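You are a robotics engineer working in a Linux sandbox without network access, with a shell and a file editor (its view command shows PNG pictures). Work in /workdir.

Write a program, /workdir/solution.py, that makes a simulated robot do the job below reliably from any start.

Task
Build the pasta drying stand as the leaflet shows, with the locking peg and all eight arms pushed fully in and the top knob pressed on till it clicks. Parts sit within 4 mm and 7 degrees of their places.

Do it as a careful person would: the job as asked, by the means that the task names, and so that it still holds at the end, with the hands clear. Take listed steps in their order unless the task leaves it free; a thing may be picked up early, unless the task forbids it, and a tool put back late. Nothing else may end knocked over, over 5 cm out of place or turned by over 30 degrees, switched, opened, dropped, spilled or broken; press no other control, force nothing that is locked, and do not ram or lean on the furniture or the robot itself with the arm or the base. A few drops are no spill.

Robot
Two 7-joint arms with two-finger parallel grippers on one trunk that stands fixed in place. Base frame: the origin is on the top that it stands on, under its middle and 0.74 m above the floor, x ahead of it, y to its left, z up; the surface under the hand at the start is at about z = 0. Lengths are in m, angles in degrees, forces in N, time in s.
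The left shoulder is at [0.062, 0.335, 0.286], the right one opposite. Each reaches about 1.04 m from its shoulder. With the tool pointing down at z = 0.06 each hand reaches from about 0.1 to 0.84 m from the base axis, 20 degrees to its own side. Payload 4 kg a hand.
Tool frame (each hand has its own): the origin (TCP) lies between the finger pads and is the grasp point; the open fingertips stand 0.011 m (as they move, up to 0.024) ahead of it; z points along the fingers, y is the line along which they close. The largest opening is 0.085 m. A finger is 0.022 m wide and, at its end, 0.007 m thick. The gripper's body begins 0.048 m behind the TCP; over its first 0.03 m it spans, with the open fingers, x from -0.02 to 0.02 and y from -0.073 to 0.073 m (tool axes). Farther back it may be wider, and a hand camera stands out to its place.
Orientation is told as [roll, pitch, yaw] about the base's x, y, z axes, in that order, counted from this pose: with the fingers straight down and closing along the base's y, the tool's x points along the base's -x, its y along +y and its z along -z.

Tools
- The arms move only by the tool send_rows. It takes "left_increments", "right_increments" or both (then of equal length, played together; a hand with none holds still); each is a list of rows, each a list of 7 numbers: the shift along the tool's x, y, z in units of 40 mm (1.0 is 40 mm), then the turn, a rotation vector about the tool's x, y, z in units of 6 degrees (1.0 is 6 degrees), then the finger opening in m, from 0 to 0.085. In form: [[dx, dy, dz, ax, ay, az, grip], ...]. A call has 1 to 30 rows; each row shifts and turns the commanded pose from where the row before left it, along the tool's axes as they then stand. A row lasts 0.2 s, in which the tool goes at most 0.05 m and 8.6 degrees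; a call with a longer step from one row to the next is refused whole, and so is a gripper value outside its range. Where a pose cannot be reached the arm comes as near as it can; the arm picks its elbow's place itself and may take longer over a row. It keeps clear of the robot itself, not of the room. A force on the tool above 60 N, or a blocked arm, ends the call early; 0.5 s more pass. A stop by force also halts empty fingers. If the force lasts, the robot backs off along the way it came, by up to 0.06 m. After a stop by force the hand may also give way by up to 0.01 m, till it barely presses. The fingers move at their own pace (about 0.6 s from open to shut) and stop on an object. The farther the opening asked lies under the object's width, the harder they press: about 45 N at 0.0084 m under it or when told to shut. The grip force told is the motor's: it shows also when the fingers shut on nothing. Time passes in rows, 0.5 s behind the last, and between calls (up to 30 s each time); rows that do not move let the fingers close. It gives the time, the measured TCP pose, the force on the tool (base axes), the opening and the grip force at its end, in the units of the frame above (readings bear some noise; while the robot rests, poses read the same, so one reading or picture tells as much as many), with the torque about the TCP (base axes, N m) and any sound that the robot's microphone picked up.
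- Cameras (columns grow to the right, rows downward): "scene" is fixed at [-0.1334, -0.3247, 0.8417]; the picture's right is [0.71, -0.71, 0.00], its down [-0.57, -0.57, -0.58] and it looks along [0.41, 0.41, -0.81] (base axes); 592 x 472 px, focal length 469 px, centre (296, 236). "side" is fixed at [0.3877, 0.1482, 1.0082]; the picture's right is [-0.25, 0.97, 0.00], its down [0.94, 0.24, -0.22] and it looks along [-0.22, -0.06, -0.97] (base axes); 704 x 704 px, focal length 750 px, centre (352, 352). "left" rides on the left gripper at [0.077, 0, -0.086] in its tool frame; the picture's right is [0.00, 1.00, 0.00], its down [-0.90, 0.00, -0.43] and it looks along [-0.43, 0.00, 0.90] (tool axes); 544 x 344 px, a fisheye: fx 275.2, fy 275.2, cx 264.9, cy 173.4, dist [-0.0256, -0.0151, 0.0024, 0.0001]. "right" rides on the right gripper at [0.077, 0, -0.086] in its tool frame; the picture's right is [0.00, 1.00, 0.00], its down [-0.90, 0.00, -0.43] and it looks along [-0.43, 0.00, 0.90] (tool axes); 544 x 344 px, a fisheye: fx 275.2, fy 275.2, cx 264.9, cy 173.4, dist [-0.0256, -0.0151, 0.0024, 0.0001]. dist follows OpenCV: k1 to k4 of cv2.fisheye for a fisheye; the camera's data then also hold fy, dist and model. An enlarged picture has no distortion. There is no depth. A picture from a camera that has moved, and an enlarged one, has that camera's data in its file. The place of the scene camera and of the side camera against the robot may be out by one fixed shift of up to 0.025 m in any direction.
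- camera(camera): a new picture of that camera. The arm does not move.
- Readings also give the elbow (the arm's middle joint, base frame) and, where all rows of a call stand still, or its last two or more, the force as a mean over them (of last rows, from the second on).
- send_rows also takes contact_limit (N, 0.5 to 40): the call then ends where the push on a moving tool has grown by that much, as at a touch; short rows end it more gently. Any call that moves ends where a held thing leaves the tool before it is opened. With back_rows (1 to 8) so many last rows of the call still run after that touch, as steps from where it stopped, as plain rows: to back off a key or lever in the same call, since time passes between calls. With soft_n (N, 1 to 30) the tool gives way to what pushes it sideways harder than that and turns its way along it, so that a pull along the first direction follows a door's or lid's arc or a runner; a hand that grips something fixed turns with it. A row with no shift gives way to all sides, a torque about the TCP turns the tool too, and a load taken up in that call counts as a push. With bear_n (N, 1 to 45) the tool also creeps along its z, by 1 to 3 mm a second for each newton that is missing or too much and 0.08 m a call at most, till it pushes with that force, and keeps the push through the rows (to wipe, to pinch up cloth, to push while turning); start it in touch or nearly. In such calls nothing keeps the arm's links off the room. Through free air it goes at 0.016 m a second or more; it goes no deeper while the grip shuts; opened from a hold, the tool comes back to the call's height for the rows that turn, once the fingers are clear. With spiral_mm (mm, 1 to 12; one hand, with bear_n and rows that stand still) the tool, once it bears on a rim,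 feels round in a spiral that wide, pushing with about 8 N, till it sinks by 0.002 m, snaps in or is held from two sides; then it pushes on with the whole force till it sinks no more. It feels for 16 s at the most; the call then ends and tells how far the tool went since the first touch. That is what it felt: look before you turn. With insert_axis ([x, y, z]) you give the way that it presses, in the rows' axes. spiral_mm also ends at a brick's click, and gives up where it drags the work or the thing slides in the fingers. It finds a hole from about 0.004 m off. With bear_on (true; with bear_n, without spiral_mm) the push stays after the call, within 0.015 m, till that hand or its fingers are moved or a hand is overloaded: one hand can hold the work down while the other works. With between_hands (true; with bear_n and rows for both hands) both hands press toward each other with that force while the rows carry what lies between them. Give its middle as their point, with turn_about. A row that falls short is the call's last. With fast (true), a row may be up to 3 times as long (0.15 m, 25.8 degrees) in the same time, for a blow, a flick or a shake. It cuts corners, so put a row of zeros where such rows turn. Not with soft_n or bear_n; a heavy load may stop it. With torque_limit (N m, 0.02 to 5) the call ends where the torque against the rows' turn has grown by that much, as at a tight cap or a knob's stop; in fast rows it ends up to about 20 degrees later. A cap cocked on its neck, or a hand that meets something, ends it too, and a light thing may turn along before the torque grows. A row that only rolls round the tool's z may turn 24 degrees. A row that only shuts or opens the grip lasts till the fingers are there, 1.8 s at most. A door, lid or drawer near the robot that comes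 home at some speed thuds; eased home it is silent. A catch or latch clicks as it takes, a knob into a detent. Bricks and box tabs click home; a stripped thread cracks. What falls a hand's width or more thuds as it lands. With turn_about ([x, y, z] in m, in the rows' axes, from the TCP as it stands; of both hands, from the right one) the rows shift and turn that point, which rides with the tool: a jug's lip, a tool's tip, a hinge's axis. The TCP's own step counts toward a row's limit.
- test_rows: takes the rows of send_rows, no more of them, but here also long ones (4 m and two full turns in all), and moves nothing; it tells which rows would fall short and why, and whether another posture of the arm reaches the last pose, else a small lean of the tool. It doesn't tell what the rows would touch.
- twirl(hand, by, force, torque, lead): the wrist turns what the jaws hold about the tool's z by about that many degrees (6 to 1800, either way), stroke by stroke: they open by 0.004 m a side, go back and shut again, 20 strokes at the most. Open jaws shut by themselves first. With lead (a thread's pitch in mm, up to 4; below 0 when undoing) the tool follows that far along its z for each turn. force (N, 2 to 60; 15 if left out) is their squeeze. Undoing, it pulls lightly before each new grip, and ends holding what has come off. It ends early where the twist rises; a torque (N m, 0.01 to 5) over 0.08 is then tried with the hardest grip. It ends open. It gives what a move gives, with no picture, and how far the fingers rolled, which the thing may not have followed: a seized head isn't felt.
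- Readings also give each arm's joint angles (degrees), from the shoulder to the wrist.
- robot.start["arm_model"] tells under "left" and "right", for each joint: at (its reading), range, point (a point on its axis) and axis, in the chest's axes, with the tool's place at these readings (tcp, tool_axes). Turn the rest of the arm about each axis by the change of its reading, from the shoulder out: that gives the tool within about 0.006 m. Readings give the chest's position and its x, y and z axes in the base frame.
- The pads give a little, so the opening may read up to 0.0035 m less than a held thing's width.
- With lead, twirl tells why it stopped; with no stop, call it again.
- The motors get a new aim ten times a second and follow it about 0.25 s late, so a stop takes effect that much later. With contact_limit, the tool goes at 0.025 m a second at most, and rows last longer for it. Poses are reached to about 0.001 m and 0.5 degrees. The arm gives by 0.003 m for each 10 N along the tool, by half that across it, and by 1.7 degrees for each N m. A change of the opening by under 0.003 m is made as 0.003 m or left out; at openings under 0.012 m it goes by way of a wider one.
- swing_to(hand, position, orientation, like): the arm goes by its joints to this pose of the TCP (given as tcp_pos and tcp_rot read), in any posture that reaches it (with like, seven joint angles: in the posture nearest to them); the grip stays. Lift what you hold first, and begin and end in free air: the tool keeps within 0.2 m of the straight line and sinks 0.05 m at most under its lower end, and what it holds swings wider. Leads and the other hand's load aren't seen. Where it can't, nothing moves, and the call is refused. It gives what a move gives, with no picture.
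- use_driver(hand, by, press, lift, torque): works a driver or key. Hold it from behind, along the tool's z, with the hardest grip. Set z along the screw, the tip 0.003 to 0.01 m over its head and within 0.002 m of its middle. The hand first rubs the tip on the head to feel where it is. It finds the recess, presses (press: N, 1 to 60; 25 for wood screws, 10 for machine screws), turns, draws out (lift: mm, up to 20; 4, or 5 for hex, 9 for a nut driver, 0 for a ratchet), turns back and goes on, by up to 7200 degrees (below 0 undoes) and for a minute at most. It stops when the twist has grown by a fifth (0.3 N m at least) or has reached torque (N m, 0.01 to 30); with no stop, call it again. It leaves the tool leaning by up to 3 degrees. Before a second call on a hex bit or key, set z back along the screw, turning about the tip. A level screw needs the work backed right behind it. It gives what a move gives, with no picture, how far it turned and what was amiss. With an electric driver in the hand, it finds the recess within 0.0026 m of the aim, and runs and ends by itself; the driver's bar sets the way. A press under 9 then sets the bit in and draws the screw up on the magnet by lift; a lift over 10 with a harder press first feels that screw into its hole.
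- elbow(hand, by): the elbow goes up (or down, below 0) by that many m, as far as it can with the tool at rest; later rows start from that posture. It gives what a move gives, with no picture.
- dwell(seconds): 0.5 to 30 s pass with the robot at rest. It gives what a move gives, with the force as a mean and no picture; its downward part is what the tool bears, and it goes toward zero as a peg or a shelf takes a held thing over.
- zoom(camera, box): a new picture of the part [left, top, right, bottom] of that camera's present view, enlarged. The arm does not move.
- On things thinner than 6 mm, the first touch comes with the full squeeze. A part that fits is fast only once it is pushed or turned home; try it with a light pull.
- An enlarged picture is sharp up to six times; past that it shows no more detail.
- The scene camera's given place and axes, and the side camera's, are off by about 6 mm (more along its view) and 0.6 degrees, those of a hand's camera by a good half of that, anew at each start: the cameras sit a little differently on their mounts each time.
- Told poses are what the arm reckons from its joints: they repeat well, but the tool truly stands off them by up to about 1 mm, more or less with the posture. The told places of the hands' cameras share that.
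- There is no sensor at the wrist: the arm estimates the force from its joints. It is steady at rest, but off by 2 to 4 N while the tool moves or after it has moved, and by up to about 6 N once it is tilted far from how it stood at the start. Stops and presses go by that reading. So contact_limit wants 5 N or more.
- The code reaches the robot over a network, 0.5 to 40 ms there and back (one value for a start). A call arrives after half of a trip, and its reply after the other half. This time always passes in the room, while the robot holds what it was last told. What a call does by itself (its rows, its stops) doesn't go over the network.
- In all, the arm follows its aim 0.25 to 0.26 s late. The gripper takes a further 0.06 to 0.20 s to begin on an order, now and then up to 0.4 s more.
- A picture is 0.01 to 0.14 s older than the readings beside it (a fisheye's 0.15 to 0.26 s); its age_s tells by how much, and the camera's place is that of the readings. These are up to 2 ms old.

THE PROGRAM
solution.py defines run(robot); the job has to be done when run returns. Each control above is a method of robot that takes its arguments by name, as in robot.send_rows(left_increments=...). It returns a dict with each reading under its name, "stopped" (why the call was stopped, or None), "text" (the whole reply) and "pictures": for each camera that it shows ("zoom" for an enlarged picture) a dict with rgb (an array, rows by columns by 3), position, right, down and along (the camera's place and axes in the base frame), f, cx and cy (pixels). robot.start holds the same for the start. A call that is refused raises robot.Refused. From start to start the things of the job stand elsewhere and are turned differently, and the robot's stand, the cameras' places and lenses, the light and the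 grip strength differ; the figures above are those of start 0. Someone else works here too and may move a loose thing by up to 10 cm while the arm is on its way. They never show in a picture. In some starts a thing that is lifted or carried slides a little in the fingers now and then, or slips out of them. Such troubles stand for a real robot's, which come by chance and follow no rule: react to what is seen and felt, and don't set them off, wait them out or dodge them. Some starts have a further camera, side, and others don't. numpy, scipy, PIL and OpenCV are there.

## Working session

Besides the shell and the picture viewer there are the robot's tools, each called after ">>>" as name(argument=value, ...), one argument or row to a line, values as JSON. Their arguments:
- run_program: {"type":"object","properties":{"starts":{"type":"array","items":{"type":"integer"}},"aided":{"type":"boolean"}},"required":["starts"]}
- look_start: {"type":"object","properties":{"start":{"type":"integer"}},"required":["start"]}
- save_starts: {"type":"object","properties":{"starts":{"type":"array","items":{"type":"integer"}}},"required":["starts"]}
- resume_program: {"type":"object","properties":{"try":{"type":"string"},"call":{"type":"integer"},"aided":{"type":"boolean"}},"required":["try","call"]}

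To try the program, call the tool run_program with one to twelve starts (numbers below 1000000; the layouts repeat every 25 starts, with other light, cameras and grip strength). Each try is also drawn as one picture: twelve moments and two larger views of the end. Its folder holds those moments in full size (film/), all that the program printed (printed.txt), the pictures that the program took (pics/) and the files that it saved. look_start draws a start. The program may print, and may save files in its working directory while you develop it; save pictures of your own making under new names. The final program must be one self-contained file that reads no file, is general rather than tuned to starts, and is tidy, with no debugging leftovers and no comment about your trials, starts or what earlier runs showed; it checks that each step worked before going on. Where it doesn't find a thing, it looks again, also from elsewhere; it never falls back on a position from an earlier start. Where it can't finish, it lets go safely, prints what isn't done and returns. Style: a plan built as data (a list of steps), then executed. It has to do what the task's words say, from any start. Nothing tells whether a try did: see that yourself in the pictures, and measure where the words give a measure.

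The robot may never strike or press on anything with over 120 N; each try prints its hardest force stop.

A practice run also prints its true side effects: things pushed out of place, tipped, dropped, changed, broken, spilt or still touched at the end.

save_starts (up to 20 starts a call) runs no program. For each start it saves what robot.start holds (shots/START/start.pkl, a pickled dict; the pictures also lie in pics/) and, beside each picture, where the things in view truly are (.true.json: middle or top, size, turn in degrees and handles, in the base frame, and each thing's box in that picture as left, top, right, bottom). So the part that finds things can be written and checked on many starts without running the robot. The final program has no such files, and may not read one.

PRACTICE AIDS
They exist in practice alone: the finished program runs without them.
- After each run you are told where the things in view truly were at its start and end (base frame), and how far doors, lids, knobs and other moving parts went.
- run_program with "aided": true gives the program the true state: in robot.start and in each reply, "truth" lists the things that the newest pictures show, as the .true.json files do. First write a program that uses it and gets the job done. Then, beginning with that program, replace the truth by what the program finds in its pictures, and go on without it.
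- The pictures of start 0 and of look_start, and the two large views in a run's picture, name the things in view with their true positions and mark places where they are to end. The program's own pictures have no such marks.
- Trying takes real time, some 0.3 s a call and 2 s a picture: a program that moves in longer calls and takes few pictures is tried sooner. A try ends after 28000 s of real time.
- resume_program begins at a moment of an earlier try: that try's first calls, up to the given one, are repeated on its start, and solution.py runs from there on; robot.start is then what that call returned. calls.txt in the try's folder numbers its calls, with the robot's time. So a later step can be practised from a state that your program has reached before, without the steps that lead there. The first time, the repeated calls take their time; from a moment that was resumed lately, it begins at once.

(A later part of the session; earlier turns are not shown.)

```bash
cd /workdir && awk '/===== fit the upper arm 2/,/===== fit the upper arm 3/' runs/034_start27/log.txt | cut -c1-210 | head -130; cat /tmp/mc1.txt | grep -c OK;  grep -v -E "^L|OK .* take:.   [0-9]*s$" /tmp/mc1.txt
```

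```text
[415 817s] ===== fit the upper arm 2
[415 817s] plan ('upper arm 2', array([ 204., -286.,   20.]), ('right', 'grip', 1, 'tilt 25', 'cost 3.8'), None) cpu 2.0
[417 834s]     swing_to right {} [0.2339, -0.2654, 0.3596] F [-0.5, -1.0, 1.1] op 0.0188 
[419 836s]   measure drying arm 1 sup 0.85 d [-0.1  1.2 -1.2] [ 0.1 -0.1 -0. ] sd [0.5 0.4 0.4] err [ 1.4 -1.3 -0.2] tilt 0
[421 840s]     send_rows right {'contact_limit': 12.0} [0.2148, -0.2818, 0.0394] F [-1.4, 0.0, 0.8] op 0.0188 
[426 853s]   measure group26 1 sup 0.59 d [ 1.7 -0.3  0.1] [-0.1 -0.6 -0.4] sd [0.7 0.7 0.6] 
[427 853s]   measure hub 1 sup 0.74 d [-0.3 -0.6 -0.7] [-0.4 -0.2  0.1] sd [0.4 0.4 0.6] err [-0.3 -2.2 -0.5] tilt 0
[431 856s]   measure drying arm 3 sup 0.75 d [-0.4 -0.2 -0.4] [ 0.1  1.7 -0. ] sd [0.4 0.2 0.2] err [-0.2 -2.2  0.6] tilt 14
[431 856s]   measure drying arm 3 sup 0.77 d [-0.5 -0.2 -0.5] [ 0.1  2.1 -0. ] sd [0.4 0.2 0.3] err [-0.2 -2.4  1. ] tilt 14
[431 856s]   measure drying arm 3 sup 0.77 d [-0.5 -0.2 -0.5] [ 0.1  2.1 -0. ] sd [0.4 0.2 0.3] err [-0.2 -2.4  1. ] tilt 14
[434 858s]   measure hub 1 sup 0.00 d [-0.  0.  0.] [0. 0. 0.] sd [1.  0.4 1. ] err [-0.3 -2.2 -0.5] tilt 0
[437 862s]     send_rows right {'contact_limit': 8.0} [0.2786, 0.1571, 0.2534] F [0.3, -1.6, -1.1] op 0.0099 
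[438 862s] sunk ('6.9 of 18.4', 'true out', '10.6') cpu 0.0
[439 864s]     send_rows right {'contact_limit': 8.0} [0.2765, 0.1458, 0.255] F [1.2, 4.1, -0.2] op 0.0099 
[440 864s] sunk ('12.2 of 18.4', 'true out', '6.0') cpu 0.0
[444 869s]   measure group26 1 sup 0.62 d [-0.6  1.9  0.5] [-0.1 -0.4  0.2] sd [0.6 0.6 0.6] 
[445 869s]   measure hub 1 sup 0.68 d [-1.   0.4 -0.5] [ 0.1 -0.1  0. ] sd [0.4 0.5 0.5] err [ 0.7 -1.2 -0.1] tilt 0
[446 869s]   measure drying arm 1 sup 0.83 d [-0.2 -0.   5.7] [-0.  -0.1 -0. ] sd [0.5 0.3 0.6] err [ 0.1 -2.4  1.3] tilt 13
[446 869s]   measure drying arm 1 sup 0.83 d [ 0.  -0.  -0.4] [-0.  -0.1 -0. ] sd [0.5 0.3 0.6] err [ 0.1 -2.3  1.1] tilt 13
[446 869s] look_over ('upper arm 2', array([-0.33, -0.05,  5.71]), 'true out', '7.0', 'yaw 45.0') cpu 0.2
[450 880s]     swing_to left {} [0.3032, 0.2443, 0.3598] F [0.3, 0.2, 0.7] op 0.0 
[454 887s]     send_rows left {'contact_limit': 8.0} [0.3012, 0.2332, 0.2487] F [1.9, 6.9, 2.3] op 0.0 
[455 890s] press ('upper arm 2', '') cpu 0.4
[457 894s]   measure group26 1 sup 0.67 d [-2.1 -0.7  0. ] [-0.3 -0.1 -0.3] sd [0.6 0.6 0.5] 
[458 894s]   measure hub 1 sup 0.75 d [0.3 0.2 0.3] [ 0.1 -0.   0.1] sd [0.4 0.4 0.4] err [0.9 0.  0.4] tilt 0
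[459 894s]   measure drying arm 1 sup 0.82 d [-0.2  0.4  5.1] [0.4 0.  0. ] sd [0.5 0.3 0.5] err [ 0.5 -0.8  1.7] tilt 12
[459 894s] look_over ('upper arm 2', array([-0.37,  0.37,  5.15]), 'true out', '6.0', 'yaw 45.1') cpu 0.5
[463 903s]     send_rows left {'contact_limit': 8.0} [0.301, 0.2335, 0.2494] F [1.1, 5.4, 1.4] op 0.0 
[464 906s] press ('upper arm 2', '') cpu 0.2
[466 910s]   measure group26 1 sup 0.65 d [-0.6 -0.7  0.1] [-0.4 -0.   0.1] sd [0.6 0.6 0.5] 
[467 910s]   measure hub 1 sup 0.77 d [0.3 0.1 0.2] [ 0.1 -0.1 -0.1] sd [0.4 0.4 0.4] err [0.7 0.  0.3] tilt 0
[468 910s]   measure drying arm 1 sup 0.82 d [-0.2  0.4  4.9] [ 0.5 -0.   0. ] sd [0.5 0.3 0.5] err [ 0.5 -0.1  1.6] tilt 12
[468 910s] look_over ('upper arm 2', array([-0.37,  0.37,  4.88]), 'true out', '5.0', 'yaw 45.0') cpu 0.5
[468 910s] TROUBLE the upper arm 2 is not fully home
[470 917s]   measure group26 1 sup 0.69 d [ 0.3  2.4 -0. ] [ 0.1 -0.1  0.1] sd [0.6 0.7 0.5] 
[471 917s]   measure hub 1 sup 0.75 d [-0.3 -0.1  0.2] [ 0.1 -0.2  0.4] sd [0.4 0.4 0.4] err [0.6 0.2 0.1] tilt 0
[472 917s]   measure drying arm 1 sup 0.83 d [-0.2 -0.1  4.4] [ 0.6  0.3 -0. ] sd [0.5 0.3 0.6] err [ 0.2 -0.4  1.6] tilt 12
[472 917s]   measure drying arm 1 sup 0.83 d [-0.  -0.1 -0.4] [ 0.6  0.3 -0. ] sd [0.5 0.3 0.6] err [ 0.2 -0.3  1.5] tilt 12
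[472 917s] look_over ('upper arm 2', array([-0.37, -0.12,  4.42]), 'true out', '5.0', 'yaw 45.4') cpu 0.6
[477 931s]     send_rows left {'contact_limit': 8.0} [0.2995, 0.234, 0.2492] F [1.3, 4.3, 1.3] op 0.0 
[478 935s] press ('upper arm 2', '') cpu 0.3
[480 938s]   measure group26 1 sup 0.70 d [-0.4 -2.4 -0.2] [-0.4 -0.1 -0.4] sd [0.6 0.7 0.6] 
[481 938s]   measure hub 1 sup 0.76 d [0.1 0.1 0.2] [ 0.1 -0.  -0.2] sd [0.4 0.4 0.4] err [0.6 0.2 0. ] tilt 0
[482 938s]   measure drying arm 1 sup 0.79 d [-0.3  0.5  4.4] [ 0.7 -0.5 -0. ] sd [0.5 0.4 0.5] err [ 0.6 -0.4  2. ] tilt 12
[482 938s] look_over ('upper arm 2', array([-0.45,  0.46,  4.43]), 'true out', '5.0', 'yaw 45.2') cpu 0.5
[486 947s]     send_rows left {'contact_limit': 8.0} [0.301, 0.2335, 0.2489] F [0.9, 4.6, -0.2] op 0.0 
[487 950s] press ('upper arm 2', '') cpu 0.2
[489 954s]   measure group26 1 sup 0.65 d [0.1 0.4 0.1] [-0.3 -0.1  0.3] sd [0.6 0.6 0.5] 
[490 954s]   measure hub 1 sup 0.76 d [0.2 0.  0.3] [ 0.1 -0.  -0.3] sd [0.4 0.4 0.4] err [0.8 0.1 0.4] tilt 0
[491 954s]   measure drying arm 1 sup 0.82 d [-0.2  0.3  4.2] [ 0.1 -0.   0. ] sd [0.5 0.3 0.5] err [ 1.1 -0.5  0.8] tilt 12
[491 954s] look_over ('upper arm 2', array([-0.36,  0.31,  4.26]), 'true out', '4.8', 'yaw 44.9') cpu 0.5
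[491 954s] TROUBLE the upper arm 2 is not fully home
[493 961s]   measure group26 1 sup 0.69 d [ 0.4  1.1 -0.1] [ 0.1 -0.1  0.1] sd [0.6 0.7 0.5] 
[494 961s]   measure hub 1 sup 0.76 d [-0.1 -0.3  0. ] [ 0.  -0.1  0.3] sd [0.4 0.4 0.4] err [ 0.2 -0.6 -0. ] tilt 0
[495 961s]   measure drying arm 1 sup 0.83 d [-0.1 -0.1  4.2] [ 0.1  0.  -0. ] sd [0.5 0.3 0.6] err [ 0.4 -1.3  0.7] tilt 12
[495 961s]   measure drying arm 1 sup 0.83 d [ 0.  -0.1 -0. ] [ 0.1  0.  -0. ] sd [0.5 0.3 0.6] err [ 0.4 -1.2  0.5] tilt 12
[495 961s] look_over ('upper arm 2', array([-0.33, -0.09,  4.18]), 'true out', '4.8', 'yaw 45.2') cpu 0.6
[500 976s]     send_rows left {'contact_limit': 8.0} [0.3003, 0.2334, 0.2491] F [1.5, 3.1, 1.6] op 0.0 
[501 979s] press ('upper arm 2', '') cpu 0.3
[503 982s]   measure group26 1 sup 0.72 d [-0.5 -1.3 -0.2] [-0.3 -0.  -0.1] sd [0.6 0.7 0.6] 
[504 982s]   measure hub 1 sup 0.78 d [0.1 0.2 0.2] [ 0.2  0.  -0.2] sd [0.4 0.4 0.4] err [ 0.8 -0.   0. ] tilt 0
[505 982s]   measure drying arm 1 sup 0.79 d [-0.2  0.4  3.8] [ 0.3 -0.5 -0. ] sd [0.5 0.4 0.5] err [ 1.3 -0.2  1.3] tilt 12
[505 982s] look_over ('upper arm 2', array([-0.43,  0.37,  3.79]), 'true out', '3.8', 'yaw 45.0') cpu 0.5
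[509 991s]     send_rows left {'contact_limit': 8.0} [0.3016, 0.2332, 0.2492] F [0.5, 1.9, 1.4] op 0.0 
[510 994s] press ('upper arm 2', '') cpu 0.2
[512 998s]   measure group26 1 sup 0.66 d [ 0.5  0.2 -0. ] [-0.3 -0.2  0.1] sd [0.6 0.6 0.5] 
[513 998s]   measure hub 1 sup 0.75 d [0.  0.2 0.3] [ 0.1 -0.   0. ] sd [0.4 0.4 0.4] err [0.8 0.2 0.3] tilt 0
[514 998s]   measure drying arm 1 sup 0.80 d [-0.1  0.3  3.7] [ 0.3 -0.2  0. ] sd [0.5 0.3 0.5] err [ 1.  -0.1  0.9] tilt 11
[514 998s] look_over ('upper arm 2', array([-0.35,  0.34,  3.68]), 'true out', '3.8', 'yaw 45.0') cpu 0.4
[514 998s] TROUBLE the upper arm 2 is not fully home
[516 1005s]   measure group26 1 sup 0.71 d [0.1 1.2 0.2] [ 0.1 -0.1  0. ] sd [0.6 0.7 0.5] 
[517 1005s]   measure hub 1 sup 0.74 d [-0.1 -0.2  0. ] [ 0.  -0.2  0.3] sd [0.4 0.4 0.4] err [ 0.5 -0.5  0.2] tilt 0
[518 1005s]   measure drying arm 1 sup 0.84 d [-0.1 -0.1  3.5] [ 0.3 -0.2 -0. ] sd [0.5 0.3 0.5] err [ 0.6 -0.8  1.1] tilt 11
[518 1005s]   measure drying arm 1 sup 0.84 d [ 0.  -0.1 -0.1] [ 0.3 -0.2 -0. ] sd [0.5 0.3 0.5] err [ 0.6 -0.8  0.9] tilt 11
[518 1005s] look_over ('upper arm 2', array([-0.32, -0.06,  3.56]), 'true out', '3.8', 'yaw 45.3') cpu 0.5
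[523 1019s]     send_rows left {'contact_limit': 8.0} [0.2998, 0.2332, 0.2502] F [2.2, 3.0, 0.7] op 0.0 
[524 1022s] press ('upper arm 2', '') cpu 0.3
[526 1026s]   measure group26 1 sup 0.72 d [-0.4 -1.3 -0.2] [-0.3 -0.1 -0.3] sd [0.6 0.7 0.6] 
[527 1026s]   measure hub 1 sup 0.77 d [0.1 0.1 0.3] [ 0.1 -0.  -0.2] sd [0.4 0.4 0.4] err [0.8 0.2 0.1] tilt 0
[528 1026s]   measure drying arm 1 sup 0.81 d [-0.3  0.4  3.3] [ 0.8  0.1 -0. ] sd [0.5 0.4 0.5] err [ 0.8 -0.7  1.6] tilt 10
[528 1026s] look_over ('upper arm 2', array([-0.51,  0.44,  3.27]), 'true out', '4.1', 'yaw 45.1') cpu 0.4
[532 1034s]     send_rows left {'contact_limit': 8.0} [0.3017, 0.2332, 0.2484] F [0.0, 2.8, 1.0] op 0.0 
[533 1037s] press ('upper arm 2', '') cpu 0.2
[535 1041s]   measure group26 1 sup 0.66 d [ 0.3  0.4 -0. ] [-0.1 -0.1  0.1] sd [0.6 0.6 0.5] 
[536 1041s]   measure hub 1 sup 0.75 d [0.  0.2 0.4] [ 0.1  0.1 -0. ] sd [0.4 0.4 0.4] err [ 0.7 -0.1  0.3] tilt 0
[537 1041s]   measure drying arm 1 sup 0.81 d [-0.2  0.4  3.4] [0.6 0.  0. ] sd [0.5 0.3 0.5] err [ 0.4 -0.8  0.9] tilt 9
[537 1041s] look_over ('upper arm 2', array([-0.38,  0.4 ,  3.4 ]), 'true out', '4.1', 'yaw 45.0') cpu 0.4
[537 1041s] TROUBLE the upper arm 2 is not fully home
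[539 1042s]   measure group26 1 sup 0.65 d [-0.2 -0.4 -0.1] [-0.2 -0.   0.1] sd [0.6 0.6 0.5] 
[540 1042s]   measure hub 1 sup 0.80 d [0.1 0.1 0.4] [ 0.  -0.1  0.1] sd [0.4 0.4 0.4] err [ 0.7 -0.1  0.3] tilt 0
[541 1042s]   measure drying arm 1 sup 0.81 d [-0.2  0.4  3.5] [ 0.7 -0.   0. ] sd [0.5 0.3 0.5] err [ 0.4 -0.7  0.8] tilt 9
[541 1042s]   measure drying arm 1 sup 0.81 d [-0.   0.4  0.1] [ 0.7 -0.   0. ] sd [0.5 0.3 0.5] err [ 0.4 -0.7  0.7] tilt 9
[541 1042s] look_over ('upper arm 2', array([-0.38,  0.4 ,  3.46]), 'true out', '4.1', 'yaw 45.1') cpu 0.4
[545 1051s]     send_rows left {'contact_limit': 8.0} [0.3016, 0.2329, 0.2494] F [0.8, 2.7, 0.6] op 0.0 
[546 1054s] press ('upper arm 2', '') cpu 0.2
[548 1058s]   measure group26 1 sup 0.67 d [ 0.3  0.5 -0.2] [-0.1 -0.1 -0.1] sd [0.6 0.6 0.5] 
[549 1058s]   measure hub 1 sup 0.77 d [0.1 0.1 0.4] [ 0.  -0.  -0.1] sd [0.4 0.4 0.4] err [ 0.9 -0.   0.2] tilt 0
[550 1058s]   measure drying arm 1 sup 0.81 d [-0.1  0.4  3.2] [ 0.6 -0.   0. ] sd [0.5 0.3 0.5] err [0.6 0.1 0.7] tilt 9
[550 1058s] look_over ('upper arm 2', array([-0.36,  0.37,  3.22]), 'true out', '3.1', 'yaw 45.0') cpu 0.4
[554 1066s]     send_rows left {'contact_limit': 8.0} [0.3017, 0.2327, 0.2487] F [0.9, 2.8, 0.2] op 0.0 
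[555 1069s] press ('upper arm 2', '') cpu 0.2
[557 1073s]   measure group26 1 sup 0.67 d [-0.2  0.2 -0.1] [-0.1 -0.1  0.1] sd [0.6 0.6 0.5] 
[558 1073s]   measure hub 1 sup 0.76 d [0.  0.1 0.4] [0.  0.  0.1] sd [0.4 0.4 0.4] err [1.1 0.2 0.3] tilt 0
[559 1073s]   measure drying arm 1 sup 0.82 d [-0.1  0.4  2.6] [ 0.6 -0.1  0. ] sd [0.5 0.3 0.5] err [ 0.5 -0.2  1. ] tilt 8
[559 1073s] look_over ('upper arm 2', array([-0.37,  0.4 ,  2.66]), 'true out', '3.1', 'yaw 45.1') cpu 0.4
[559 1073s] ===== fit the upper arm 3
126
```

```bash
cd /workdir; ls; wc -l src/*.py; ls runs | tail -20
```

```text
__pycache__
dev
pics
runs
shots
solution.py
src
start0
   98 src/a_geom.py
   79 src/b_boxes.py
  127 src/c_shapes.py
  192 src/c_z_parts.py
   50 src/d_chain.py
  281 src/e_view.py
  113 src/f_arm.py
  239 src/g_cell.py
  232 src/h_scout.py
  191 src/i_plan.py
  399 src/j_build.py
 2001 total
024_start5
025_start6
025_start9
026_start6
026_start9
027_start11
027_start12
027_start6
027_start9
028_start5
029_start5
030_start9
031_start11
031_start12
032_start25
032_start28
033_start28
033_start29
034_start27
034_start28
```

```bash
cd /workdir; cat src/j_build.py
```

```text
# ---------------------------------------------------------------- taking parts and putting them down

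TOUCH = 8.0


class Handler(Planner):
    """Takes things up and sets them down."""

    def fetch(self, step):
        """Takes up a part for the step, by way of a better spot on the table if need be."""
        for _ in range(4):
            thing, choice, stopover = self.plan(step)
            if not choice.grasp:
                self.rake(thing)
                continue
            self.pick_up(thing, choice)
            if stopover is None:
                return
            self.set_down(stopover)
        raise Trouble(f"the {step.kind.name} cannot be taken the right way")

    def make_room(self, step):
        """Moves the step's part aside now if the growing stand would put it out of reach."""
        thing, choice, stopover = self.plan(step)
        if stopover is not None:
            self.pick_up(thing, choice)
            self.set_down(stopover)

    def rake(self, thing):
        """Pushes a thing that the fingers cannot get round toward a more open place."""
        for arm, tool, stroke in itertools.islice(self.ways_to_rake(thing), 12):
            with contextlib.suppress(Trouble):
                self.prepare(arm, 0.0)
                self.travel(arm, backed(tool))
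                break
        else:
            raise Trouble(f"there is no way to get at the {thing.kind.name}")
        thing.lost, thing.rested = True, thing.pose
        self.push(arm, tool)
        self.push(arm, frame(stroke) @ arm.pose)
        self.move(arm, straight(arm.pose, backed(arm.pose), 0.01))
        self.relocate(thing)

    def push(self, arm, goal):
        """Goes gently toward the goal, till it is reached or something stops the tool."""
        self.move(arm, straight(arm.pose, goal, 0.002) + [goal], contact_limit=TOUCH)

    def pick_up(self, thing, choice):
        arm = choice.grasp.arm
        self.take(thing, choice.grasp, choice.tool)
        lift = shift(z=LIFT if thing.boxes.at(shift(z=LIFT)).gap(self.boxes()) > 0 else 2 * LIFT)
        self.move(arm, straight(arm.pose, lift @ arm.pose, 0.005))

    def take(self, thing, grasp, tool):
        """Closes the fingers on a thing, after a last look from just before it."""
        arm, grip = grasp.arm, grasp.grip
        self.tried.append(grasp)
        thing.rested = thing.pose
        self.prepare(arm, grip.opening)
        self.travel(arm, backed(tool))
        if not self.refine(thing, self.close_up(arm, thing), loosely(thing, 3, 4, 0.4)):
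            thing.lost = True
            raise Trouble(f"the {thing.kind.name} is not where it was")
        thing.pose = nearest_alike(thing.kind, thing.pose, tool @ grasp.hold)
        tool = self.off_the_table(thing.pose @ inverse(grasp.hold), grip)
        self.steer(arm, backed(tool), backed(tool, 0.035), stages=1)
        self.move(arm, straight(arm.pose, tool, 0.005) + [tool], contact_limit=TOUCH + 4)
        if apart(arm.pose, tool)[0] < 0.004:
            self.open(arm, 0.0)
        if abs(arm.read("opening") / MM - grip.width + 0.5) > 3.5:
            thing.lost = True
            self.draw_back(arm, grip)
            raise Trouble(f"the fingers missed the {thing.kind.name}")
        hold = inverse(arm.pose) @ thing.pose
        self.held = Grasp(arm, grip, frame(hold[:3, 3] * (1, 0, 1), grasp.hold[:3, :3]), thing)

    @staticmethod
    def off_the_table(tool, grip):
        lowest = min(jaws(opening).at(tool).lowest() for opening in (grip.width * MM, grip.opening))
        return shift(z=max(0, 0.0012 - lowest)) @ tool

    def inspect_hold(self):
        """Measures how the part now lies in the fingers, in which it may have slid and turned."""
        arm, thing = self.held.arm, self.held.thing
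        views = self.close_up(arm, thing)
        for end in (2 * thing.kind.shape.middle, (0, 0, 0)):
            views += self.zoom(arm, carry(thing.pose, end), 0.02 if thing.kind.round else 0.03)
        pads = arm.pose @ shift(z=self.held.grip.back * MM)
        priors = [spread((slide, 0.6, slide), (0.5, 1.3 * slide, 0.7), thing.pose, pads) for slide in (1, 3, 8)]
        if not self.refine(thing, views, *priors):
            raise Trouble(f"the {thing.kind.name} is not seen in the fingers")
        self.held.hold = inverse(arm.pose) @ thing.pose

    def way_down(self, pose):
        """How to lay the held thing down at a pose; the fingertips may keep it a little off the table."""
        return self.working_at(Place(self.held.thing.kind, shift(z=3 * LET_GO) @ pose, self.boxes()), self.held)

    def set_down(self, pose):
        """Leaves the held thing at rest at a pose."""
        arm, thing, way = self.held.arm, self.held.thing, self.way_down(pose)
        if not way.grasp:
            raise Trouble(f"the {thing.kind.name} cannot be set down")
        self.travel(arm, shift(z=LIFT) @ way.tool)
        with contextlib.suppress(Trouble):
            self.inspect_hold()
        pose = nearest_alike(thing.kind, pose, thing.pose)
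        tool = self.off_the_table(pose @ inverse(self.held.hold), self.held.grip)
        self.move(arm, straight(arm.pose, shift(z=0.02) @ tool, 0.01))
        self.move(arm, straight(arm.pose, tool, 0.003) + [tool], contact_limit=TOUCH)
        thing.pose = pose
        self.release()

    def put_aside(self):
        """Sets the held thing, if there is one, down wherever that goes best."""
        if self.held:
            spots = self.spots(self.held.thing, self.boxes())
            if not spots:
                raise Trouble(f"there is no free spot for the {self.held.thing.kind.name}")
            self.set_down(min(spots, key=self.way_down))

    def release(self):
        arm, grip, self.held = self.held.arm, self.held.grip, None
        self.draw_back(arm, grip)

    def draw_back(self, arm, grip):
        self.open(arm, grip.opening)
        self.move(arm, straight(arm.pose, backed(arm.pose), 0.01))


# ---------------------------------------------------------------- fitting

ENTRY, HOME, OVERSHOOT, DROOP = 0.007, 0.0015, 0.002, 2.2
NUDGES = [(0, 0), (0, 0), (-1.5, 0), (1.5, 0), (0, 1.5), (0, -1.5)]
CLICK_FORCES = (15, 25, 35, 45)


class Builder(Handler):
    """Fits the parts and checks that they are home."""

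    def settle(self):
        """Puts the stand's parts back on the heights that their fits give them."""
        base = self.stand["base"]
        self.shift_stand(levelled(base.pose) @ inverse(base.pose))
        for thing in self.stand.values():
            if thing.step and not thing.kind.round:
                seat = self.seat(thing.step)
                thing.pose = seat @ levelled(inverse(seat) @ thing.pose)

    def shift_stand(self, motion):
        for thing in self.stand.values():
            thing.pose = motion @ thing.pose

    def mouth(self, step):
        return carry(self.seat(step), (0, 0, step.depth * MM))

    def sight(self, arm, step):
        """Measures the stand, and then the step's host, from where the arm is; tells whether it saw the stand."""
        self.settle()
        parts = [thing for thing in self.stand.values() if not thing.kind.round]
        whole = Thing(Kind("stand", together(parts)), parts[0].pose)
        pose, _, support = measure(self.close_up(arm, whole), whole.kind.shape, whole.pose, loosely(whole, 3, 2),
                                   self.cover(*parts))
        if support > FAINT:
            self.shift_stand(pose @ inverse(whole.pose))
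            host = self.stand[step.host]
            if step.name not in self.stand or step.level:
                self.refine(host, self.zoom(arm, self.mouth(step), 0.06 if step.level else 0.04), loosely(host, 1, 1))
        return support > FAINT

    def find_stand(self):
        """Follows the stand to where it has been moved."""
        parts = list(self.stand.values())
        whole, before = Thing(Kind("stand", together(parts)), parts[0].pose), parts[0].pose
        for thing in parts:
            self.things.remove(thing)
        try:
            self.relocate(whole)
            self.shift_stand(whole.pose @ inverse(before))
        finally:
            self.things = parts + self.things

    def aim(self, step, out, nudge=(0, 0)):
        """The tool's pose with the held part a distance out of its seat."""
        seat = self.seat(step) @ shift(nudge[0] * MM, nudge[1] * MM, out)
        return nearest_alike(step.kind, seat, self.held.thing.pose) @ inverse(self.held.hold)

    def offset(self, step, thing):
        """Where the part's end is, from its seat; the last figure tells how far it stands out."""
        return carry(inverse(self.seat(step)), nearest_alike(step.kind, thing.pose, self.seat(step))[:3, 3])

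    def bring(self, step):
        """Carries the held part near to its place, and measures that place on the way."""
        arm = self.held.arm
        for yaw in (0, 0, 40, -40):
            tool = self.working_at(self.place_of(step), self.held).tool
            if tool is None:
                raise Trouble(f"the {step.kind.name} cannot be fitted as it is held")
            self.approach(self.stand[step.host], self.mouth(step), [turn("z", yaw) @ tool], all_round(0, 25), arm=arm)
            if self.sight(arm, step):
                return self.travel(arm, backed(self.aim(step, step.depth * MM + HOVER), 0.025))
            self.find_stand()
        raise Trouble("the stand is not seen from the loaded hand")

    def line_up(self, step, nudge):
        """Sets the held part's end just before its place; a rod's hole is seen once more between the fingers."""
        arm, host, depth = self.held.arm, self.stand[step.host], step.depth * MM
        self.inspect_hold()
        self.steer(arm, arm.pose, self.aim(step, depth + HOVER), stages=2)
        if step.level:
            prior = spread((1, 1, 0.4), 0.2, host.pose, self.seat(step) @ shift(z=depth))
            self.refine(host, self.zoom(arm, self.mouth(step), 0.02), prior)
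        self.steer(arm, self.aim(step, depth + HOVER, nudge), self.aim(step, depth + 0.002, nudge), stages=2)

    def sunk(self, step):
        """How deep the held part is in its place.

        The stand gives way to a rod, so there the camera has to tell: the mouth is the darkest spot along it.
        """
        arm, pose = self.held.arm, self.held.thing.pose
        depth = step.depth * MM - self.offset(step, self.held.thing)[2]
        for view in self.zoom(arm, self.mouth(step), 0.025) if step.level else []:
            axis, lengths = pose[:3, 2], depth + np.arange(0.004, -0.011, -0.00025)
            ridge = pose[:3, 3] + 0.0045 * unit(np.cross(axis, np.cross(view.eye - pose[:3, 3], axis)))
            brightness = view.tones_at(ridge + np.outer(lengths, axis))[:, 2]
            dark = lengths[brightness < brightness.min() + 0.2]
            depth = min(depth, (dark[0] if step.kind is ARM else dark[-1]) + 0.0012)
        return depth

    def insert(self, step):
        """Gets the held part's end into its place, and tries again after a new look where it does not go in."""
        arm, depth = self.held.arm, step.depth * MM
        for nudge in NUDGES:
            self.bring(step)
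            self.line_up(step, nudge)
            self.push(arm, self.aim(step, depth - ENTRY, nudge))
            if self.sunk(step) > 0.7 * ENTRY:
                return
            self.move(arm, straight(arm.pose, self.aim(step, depth + HOVER, nudge), 0.002))
        raise Trouble(f"the {step.kind.name} does not go in")

    def drive_home(self, step):
        """Pushes the held part all the way in and lets go, but never while that tips the stand.

        A rod also takes its host back to the middle of its play.
        """
        arm, thing, host = self.held.arm, self.held.thing, self.stand[step.host]
        if step.level:
            host.pose = host.pose @ turn("z", wrap(heading(self.stand["base"].pose) - heading(host.pose), 45))
        self.readings.pop("heard", None)
        self.push(arm, self.aim(step, -OVERSHOOT))
        out = step.depth * MM - self.sunk(step) if step.kind is ARM else self.offset(step, thing)[2]
        if step.kind is ARM and out > 0.003:
            self.move(arm, straight(arm.pose, self.aim(step, out - OVERSHOOT), 0.001))
        self.note_fitted(step, thing, out)
        self.release()

    def note_fitted(self, step, thing, out):
        self.stand[step.name], thing.step, thing.lost = thing, step, False
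        thing.pose = self.seat(step) @ shift(z=max(0, out))

    def unfit(self, step):
        self.stand.pop(step.name).step = None

    def look_over(self, step, arm=None):
        """How far the fitted part stands out of its seat, as seen by the given arm or from beside the part."""
        thing = self.stand[step.name]
        out, outward = self.offset(step, thing)[2], heading(self.seat(step) @ turn("y", 90))
        for yaws in (None, (90, -90), (45, -45, 0))[arm is None:]:
            if yaws:
                focus = carry(thing.pose, thing.kind.shape.middle * 1.4)
                arm = self.approach(thing, focus, [pointing_down((0, 0, 0), outward + yaw) for yaw in yaws])
            if self.sight(arm, step):
                mouth = self.seat(step) @ up(step.depth / 2)
                thing.pose = mouth @ turn("y", DROOP * step.level) @ up(-step.depth / 2)
                prior = spread((0.5, 0.5, 6), 1.5, thing.pose, mouth) if step.level else spread((1, 1, 1.5), 1)
                as_left = [thing.pose @ shift(z=out)] * int(out > HOME)
                if self.refine(thing, self.close_up(arm, thing), prior, or_at=as_left):
                    return self.offset(step, thing)[2]
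        self.unfit(step)
        thing.lost = True
        raise Trouble(f"the {step.name} is not in its place")

    @property
    def clicked(self):
        return any(sound in self.readings.get("heard", "") for sound in ("snap", "click"))

    def run_up(self, step):
        """From where the fingers start to press a part, as a shift; they come from below to lift a drooping rod."""
        distance = max(0, self.offset(step, self.stand[step.name])[2]) + 0.005
        return shift(z=-min(0.008, 0.7 * distance) * step.level) @ frame(self.seat(step)[:3, 2] * distance)

    def way_to_press(self, step):
        thing, grip = self.stand[step.name], step.kind.shove
        place = Place(step.kind, self.seat(step), self.boxes(thing), self.run_up(step))
        return min(self.working_at(place, Grasp(arm, grip, hold)) for arm in self.arms for hold, _ in grip.holds())

    def press(self, step):
        """Pushes a fitted part home with the shut fingers on its outer end."""
        way = self.way_to_press(step)
        if not way.grasp:
            raise Trouble(f"the fingers cannot get at the end of the {step.name}")
        arm, ready = way.grasp.arm, self.run_up(step) @ way.tool
        self.prepare(arm, 0.0)
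        self.travel(arm, backed(ready, 0.03))
        self.steer(arm, backed(ready, 0.03), ready, stages=2)
        self.push(arm, frame(self.seat(step)[:3, 2] * -OVERSHOOT) @ way.tool)
        for force in CLICK_FORCES if step.clicks else ():
            if not self.clicked:
                self.move(arm, [arm.pose] * 10, bear_n=force)
        self.stand[step.name].pose = self.seat(step)
        self.move(arm, straight(arm.pose, ready, 0.002) + straight(ready, backed(ready), 0.01))

    def mount(self, step):
        """Fetches a part and puts it in; gives the arm that did. One that slips at its place may have dropped in."""
        self.fetch(step)
        arm, thing = self.held.arm, self.held.thing
        try:
            self.insert(step)
            self.drive_home(step)
        except Slip:
            *aside, out = self.offset(step, thing)
            if np.hypot(*aside) < 0.005 and (out < step.depth * MM or not step.level):
                self.note_fitted(step, thing, out * step.level)
            raise
        return arm

    def fit(self, step):
        """Brings a step about, from whatever state an earlier attempt has left."""
        out = self.look_over(step, None if step.name in self.stand else self.mount(step))
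        for _ in range(2):
            if (step.clicks and not self.clicked) or (step.level and out > HOME and self.way_to_press(step).grasp):
                self.press(step)
                out = self.look_over(step)
        if out > 2 * HOME and not step.kind.shove:
            self.unfit(step)
        if out > 2 * HOME or (step.clicks and not self.clicked):
            raise Trouble(f"the {step.name} is not fully home")

    def park(self):
        for arm in sorted(self.arms, key=lambda arm: arm.parked):
            self.go(arm, PARKED[arm.name])
            self.open(arm, WIDE)

    def lower_and_let_go(self):
        """Lowers what is held, right where it is, till it touches something."""
        if self.held:
            arm, drop = self.held.arm, self.held.thing.boxes.lowest()
            self.push(arm, shift(z=-drop) @ arm.pose)
            self.release()

    def withdraw(self):
        """Leaves the work as it is, with the hands empty and clear of it."""
        for action in (self.put_aside, self.lower_and_let_go, self.park, self.rise):
            with contextlib.suppress(Trouble, Slip, self.robot.Refused):
                if not all(arm.parked for arm in self.arms):
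                    action()


# ---------------------------------------------------------------- the job

ATTEMPTS = 6
PLAN = [
    ("raise the hands", Builder.rise),
    ("find the base", Builder.find_base),
    *((f"calibrate the {name} camera", Builder.calibrate, name) for name in HANDS),
    ("find the parts", Builder.find_parts),
    *((f"keep the {name} within reach", Builder.make_room, STEPS[name])
      for name in ("top knob", "upper hub", "short post", "lower hub")),
    *((f"fit the {step.name}", Builder.fit, step) for step in STEPS.values()),
    *((f"check the {step.name}", Builder.fit, step) for step in STEPS.values() if step.level),
    ("take the hands away", Builder.park)]


def carry_out(builder, task, action, *arguments):
    """Tries a task till it is done, setting right between the attempts what went wrong; tells whether it is."""
    builder.tried = []
    for _ in range(ATTEMPTS):
        try:
            builder.put_aside()
            for thing in builder.things:
                if thing.lost:
                    builder.relocate(thing)
            action(builder, *arguments)
            return True
        except (Trouble, Slip, builder.robot.Refused) as trouble:
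            print(f"{task}: {trouble}")
    return False


def run(robot):
    builder = Builder(robot)
    for done, task in enumerate(PLAN):
        if not carry_out(builder, *task):
            builder.withdraw()
            print("not done: " + "; ".join(name for name, *_ in PLAN[done:]))
            return
    print("the stand is built")
```

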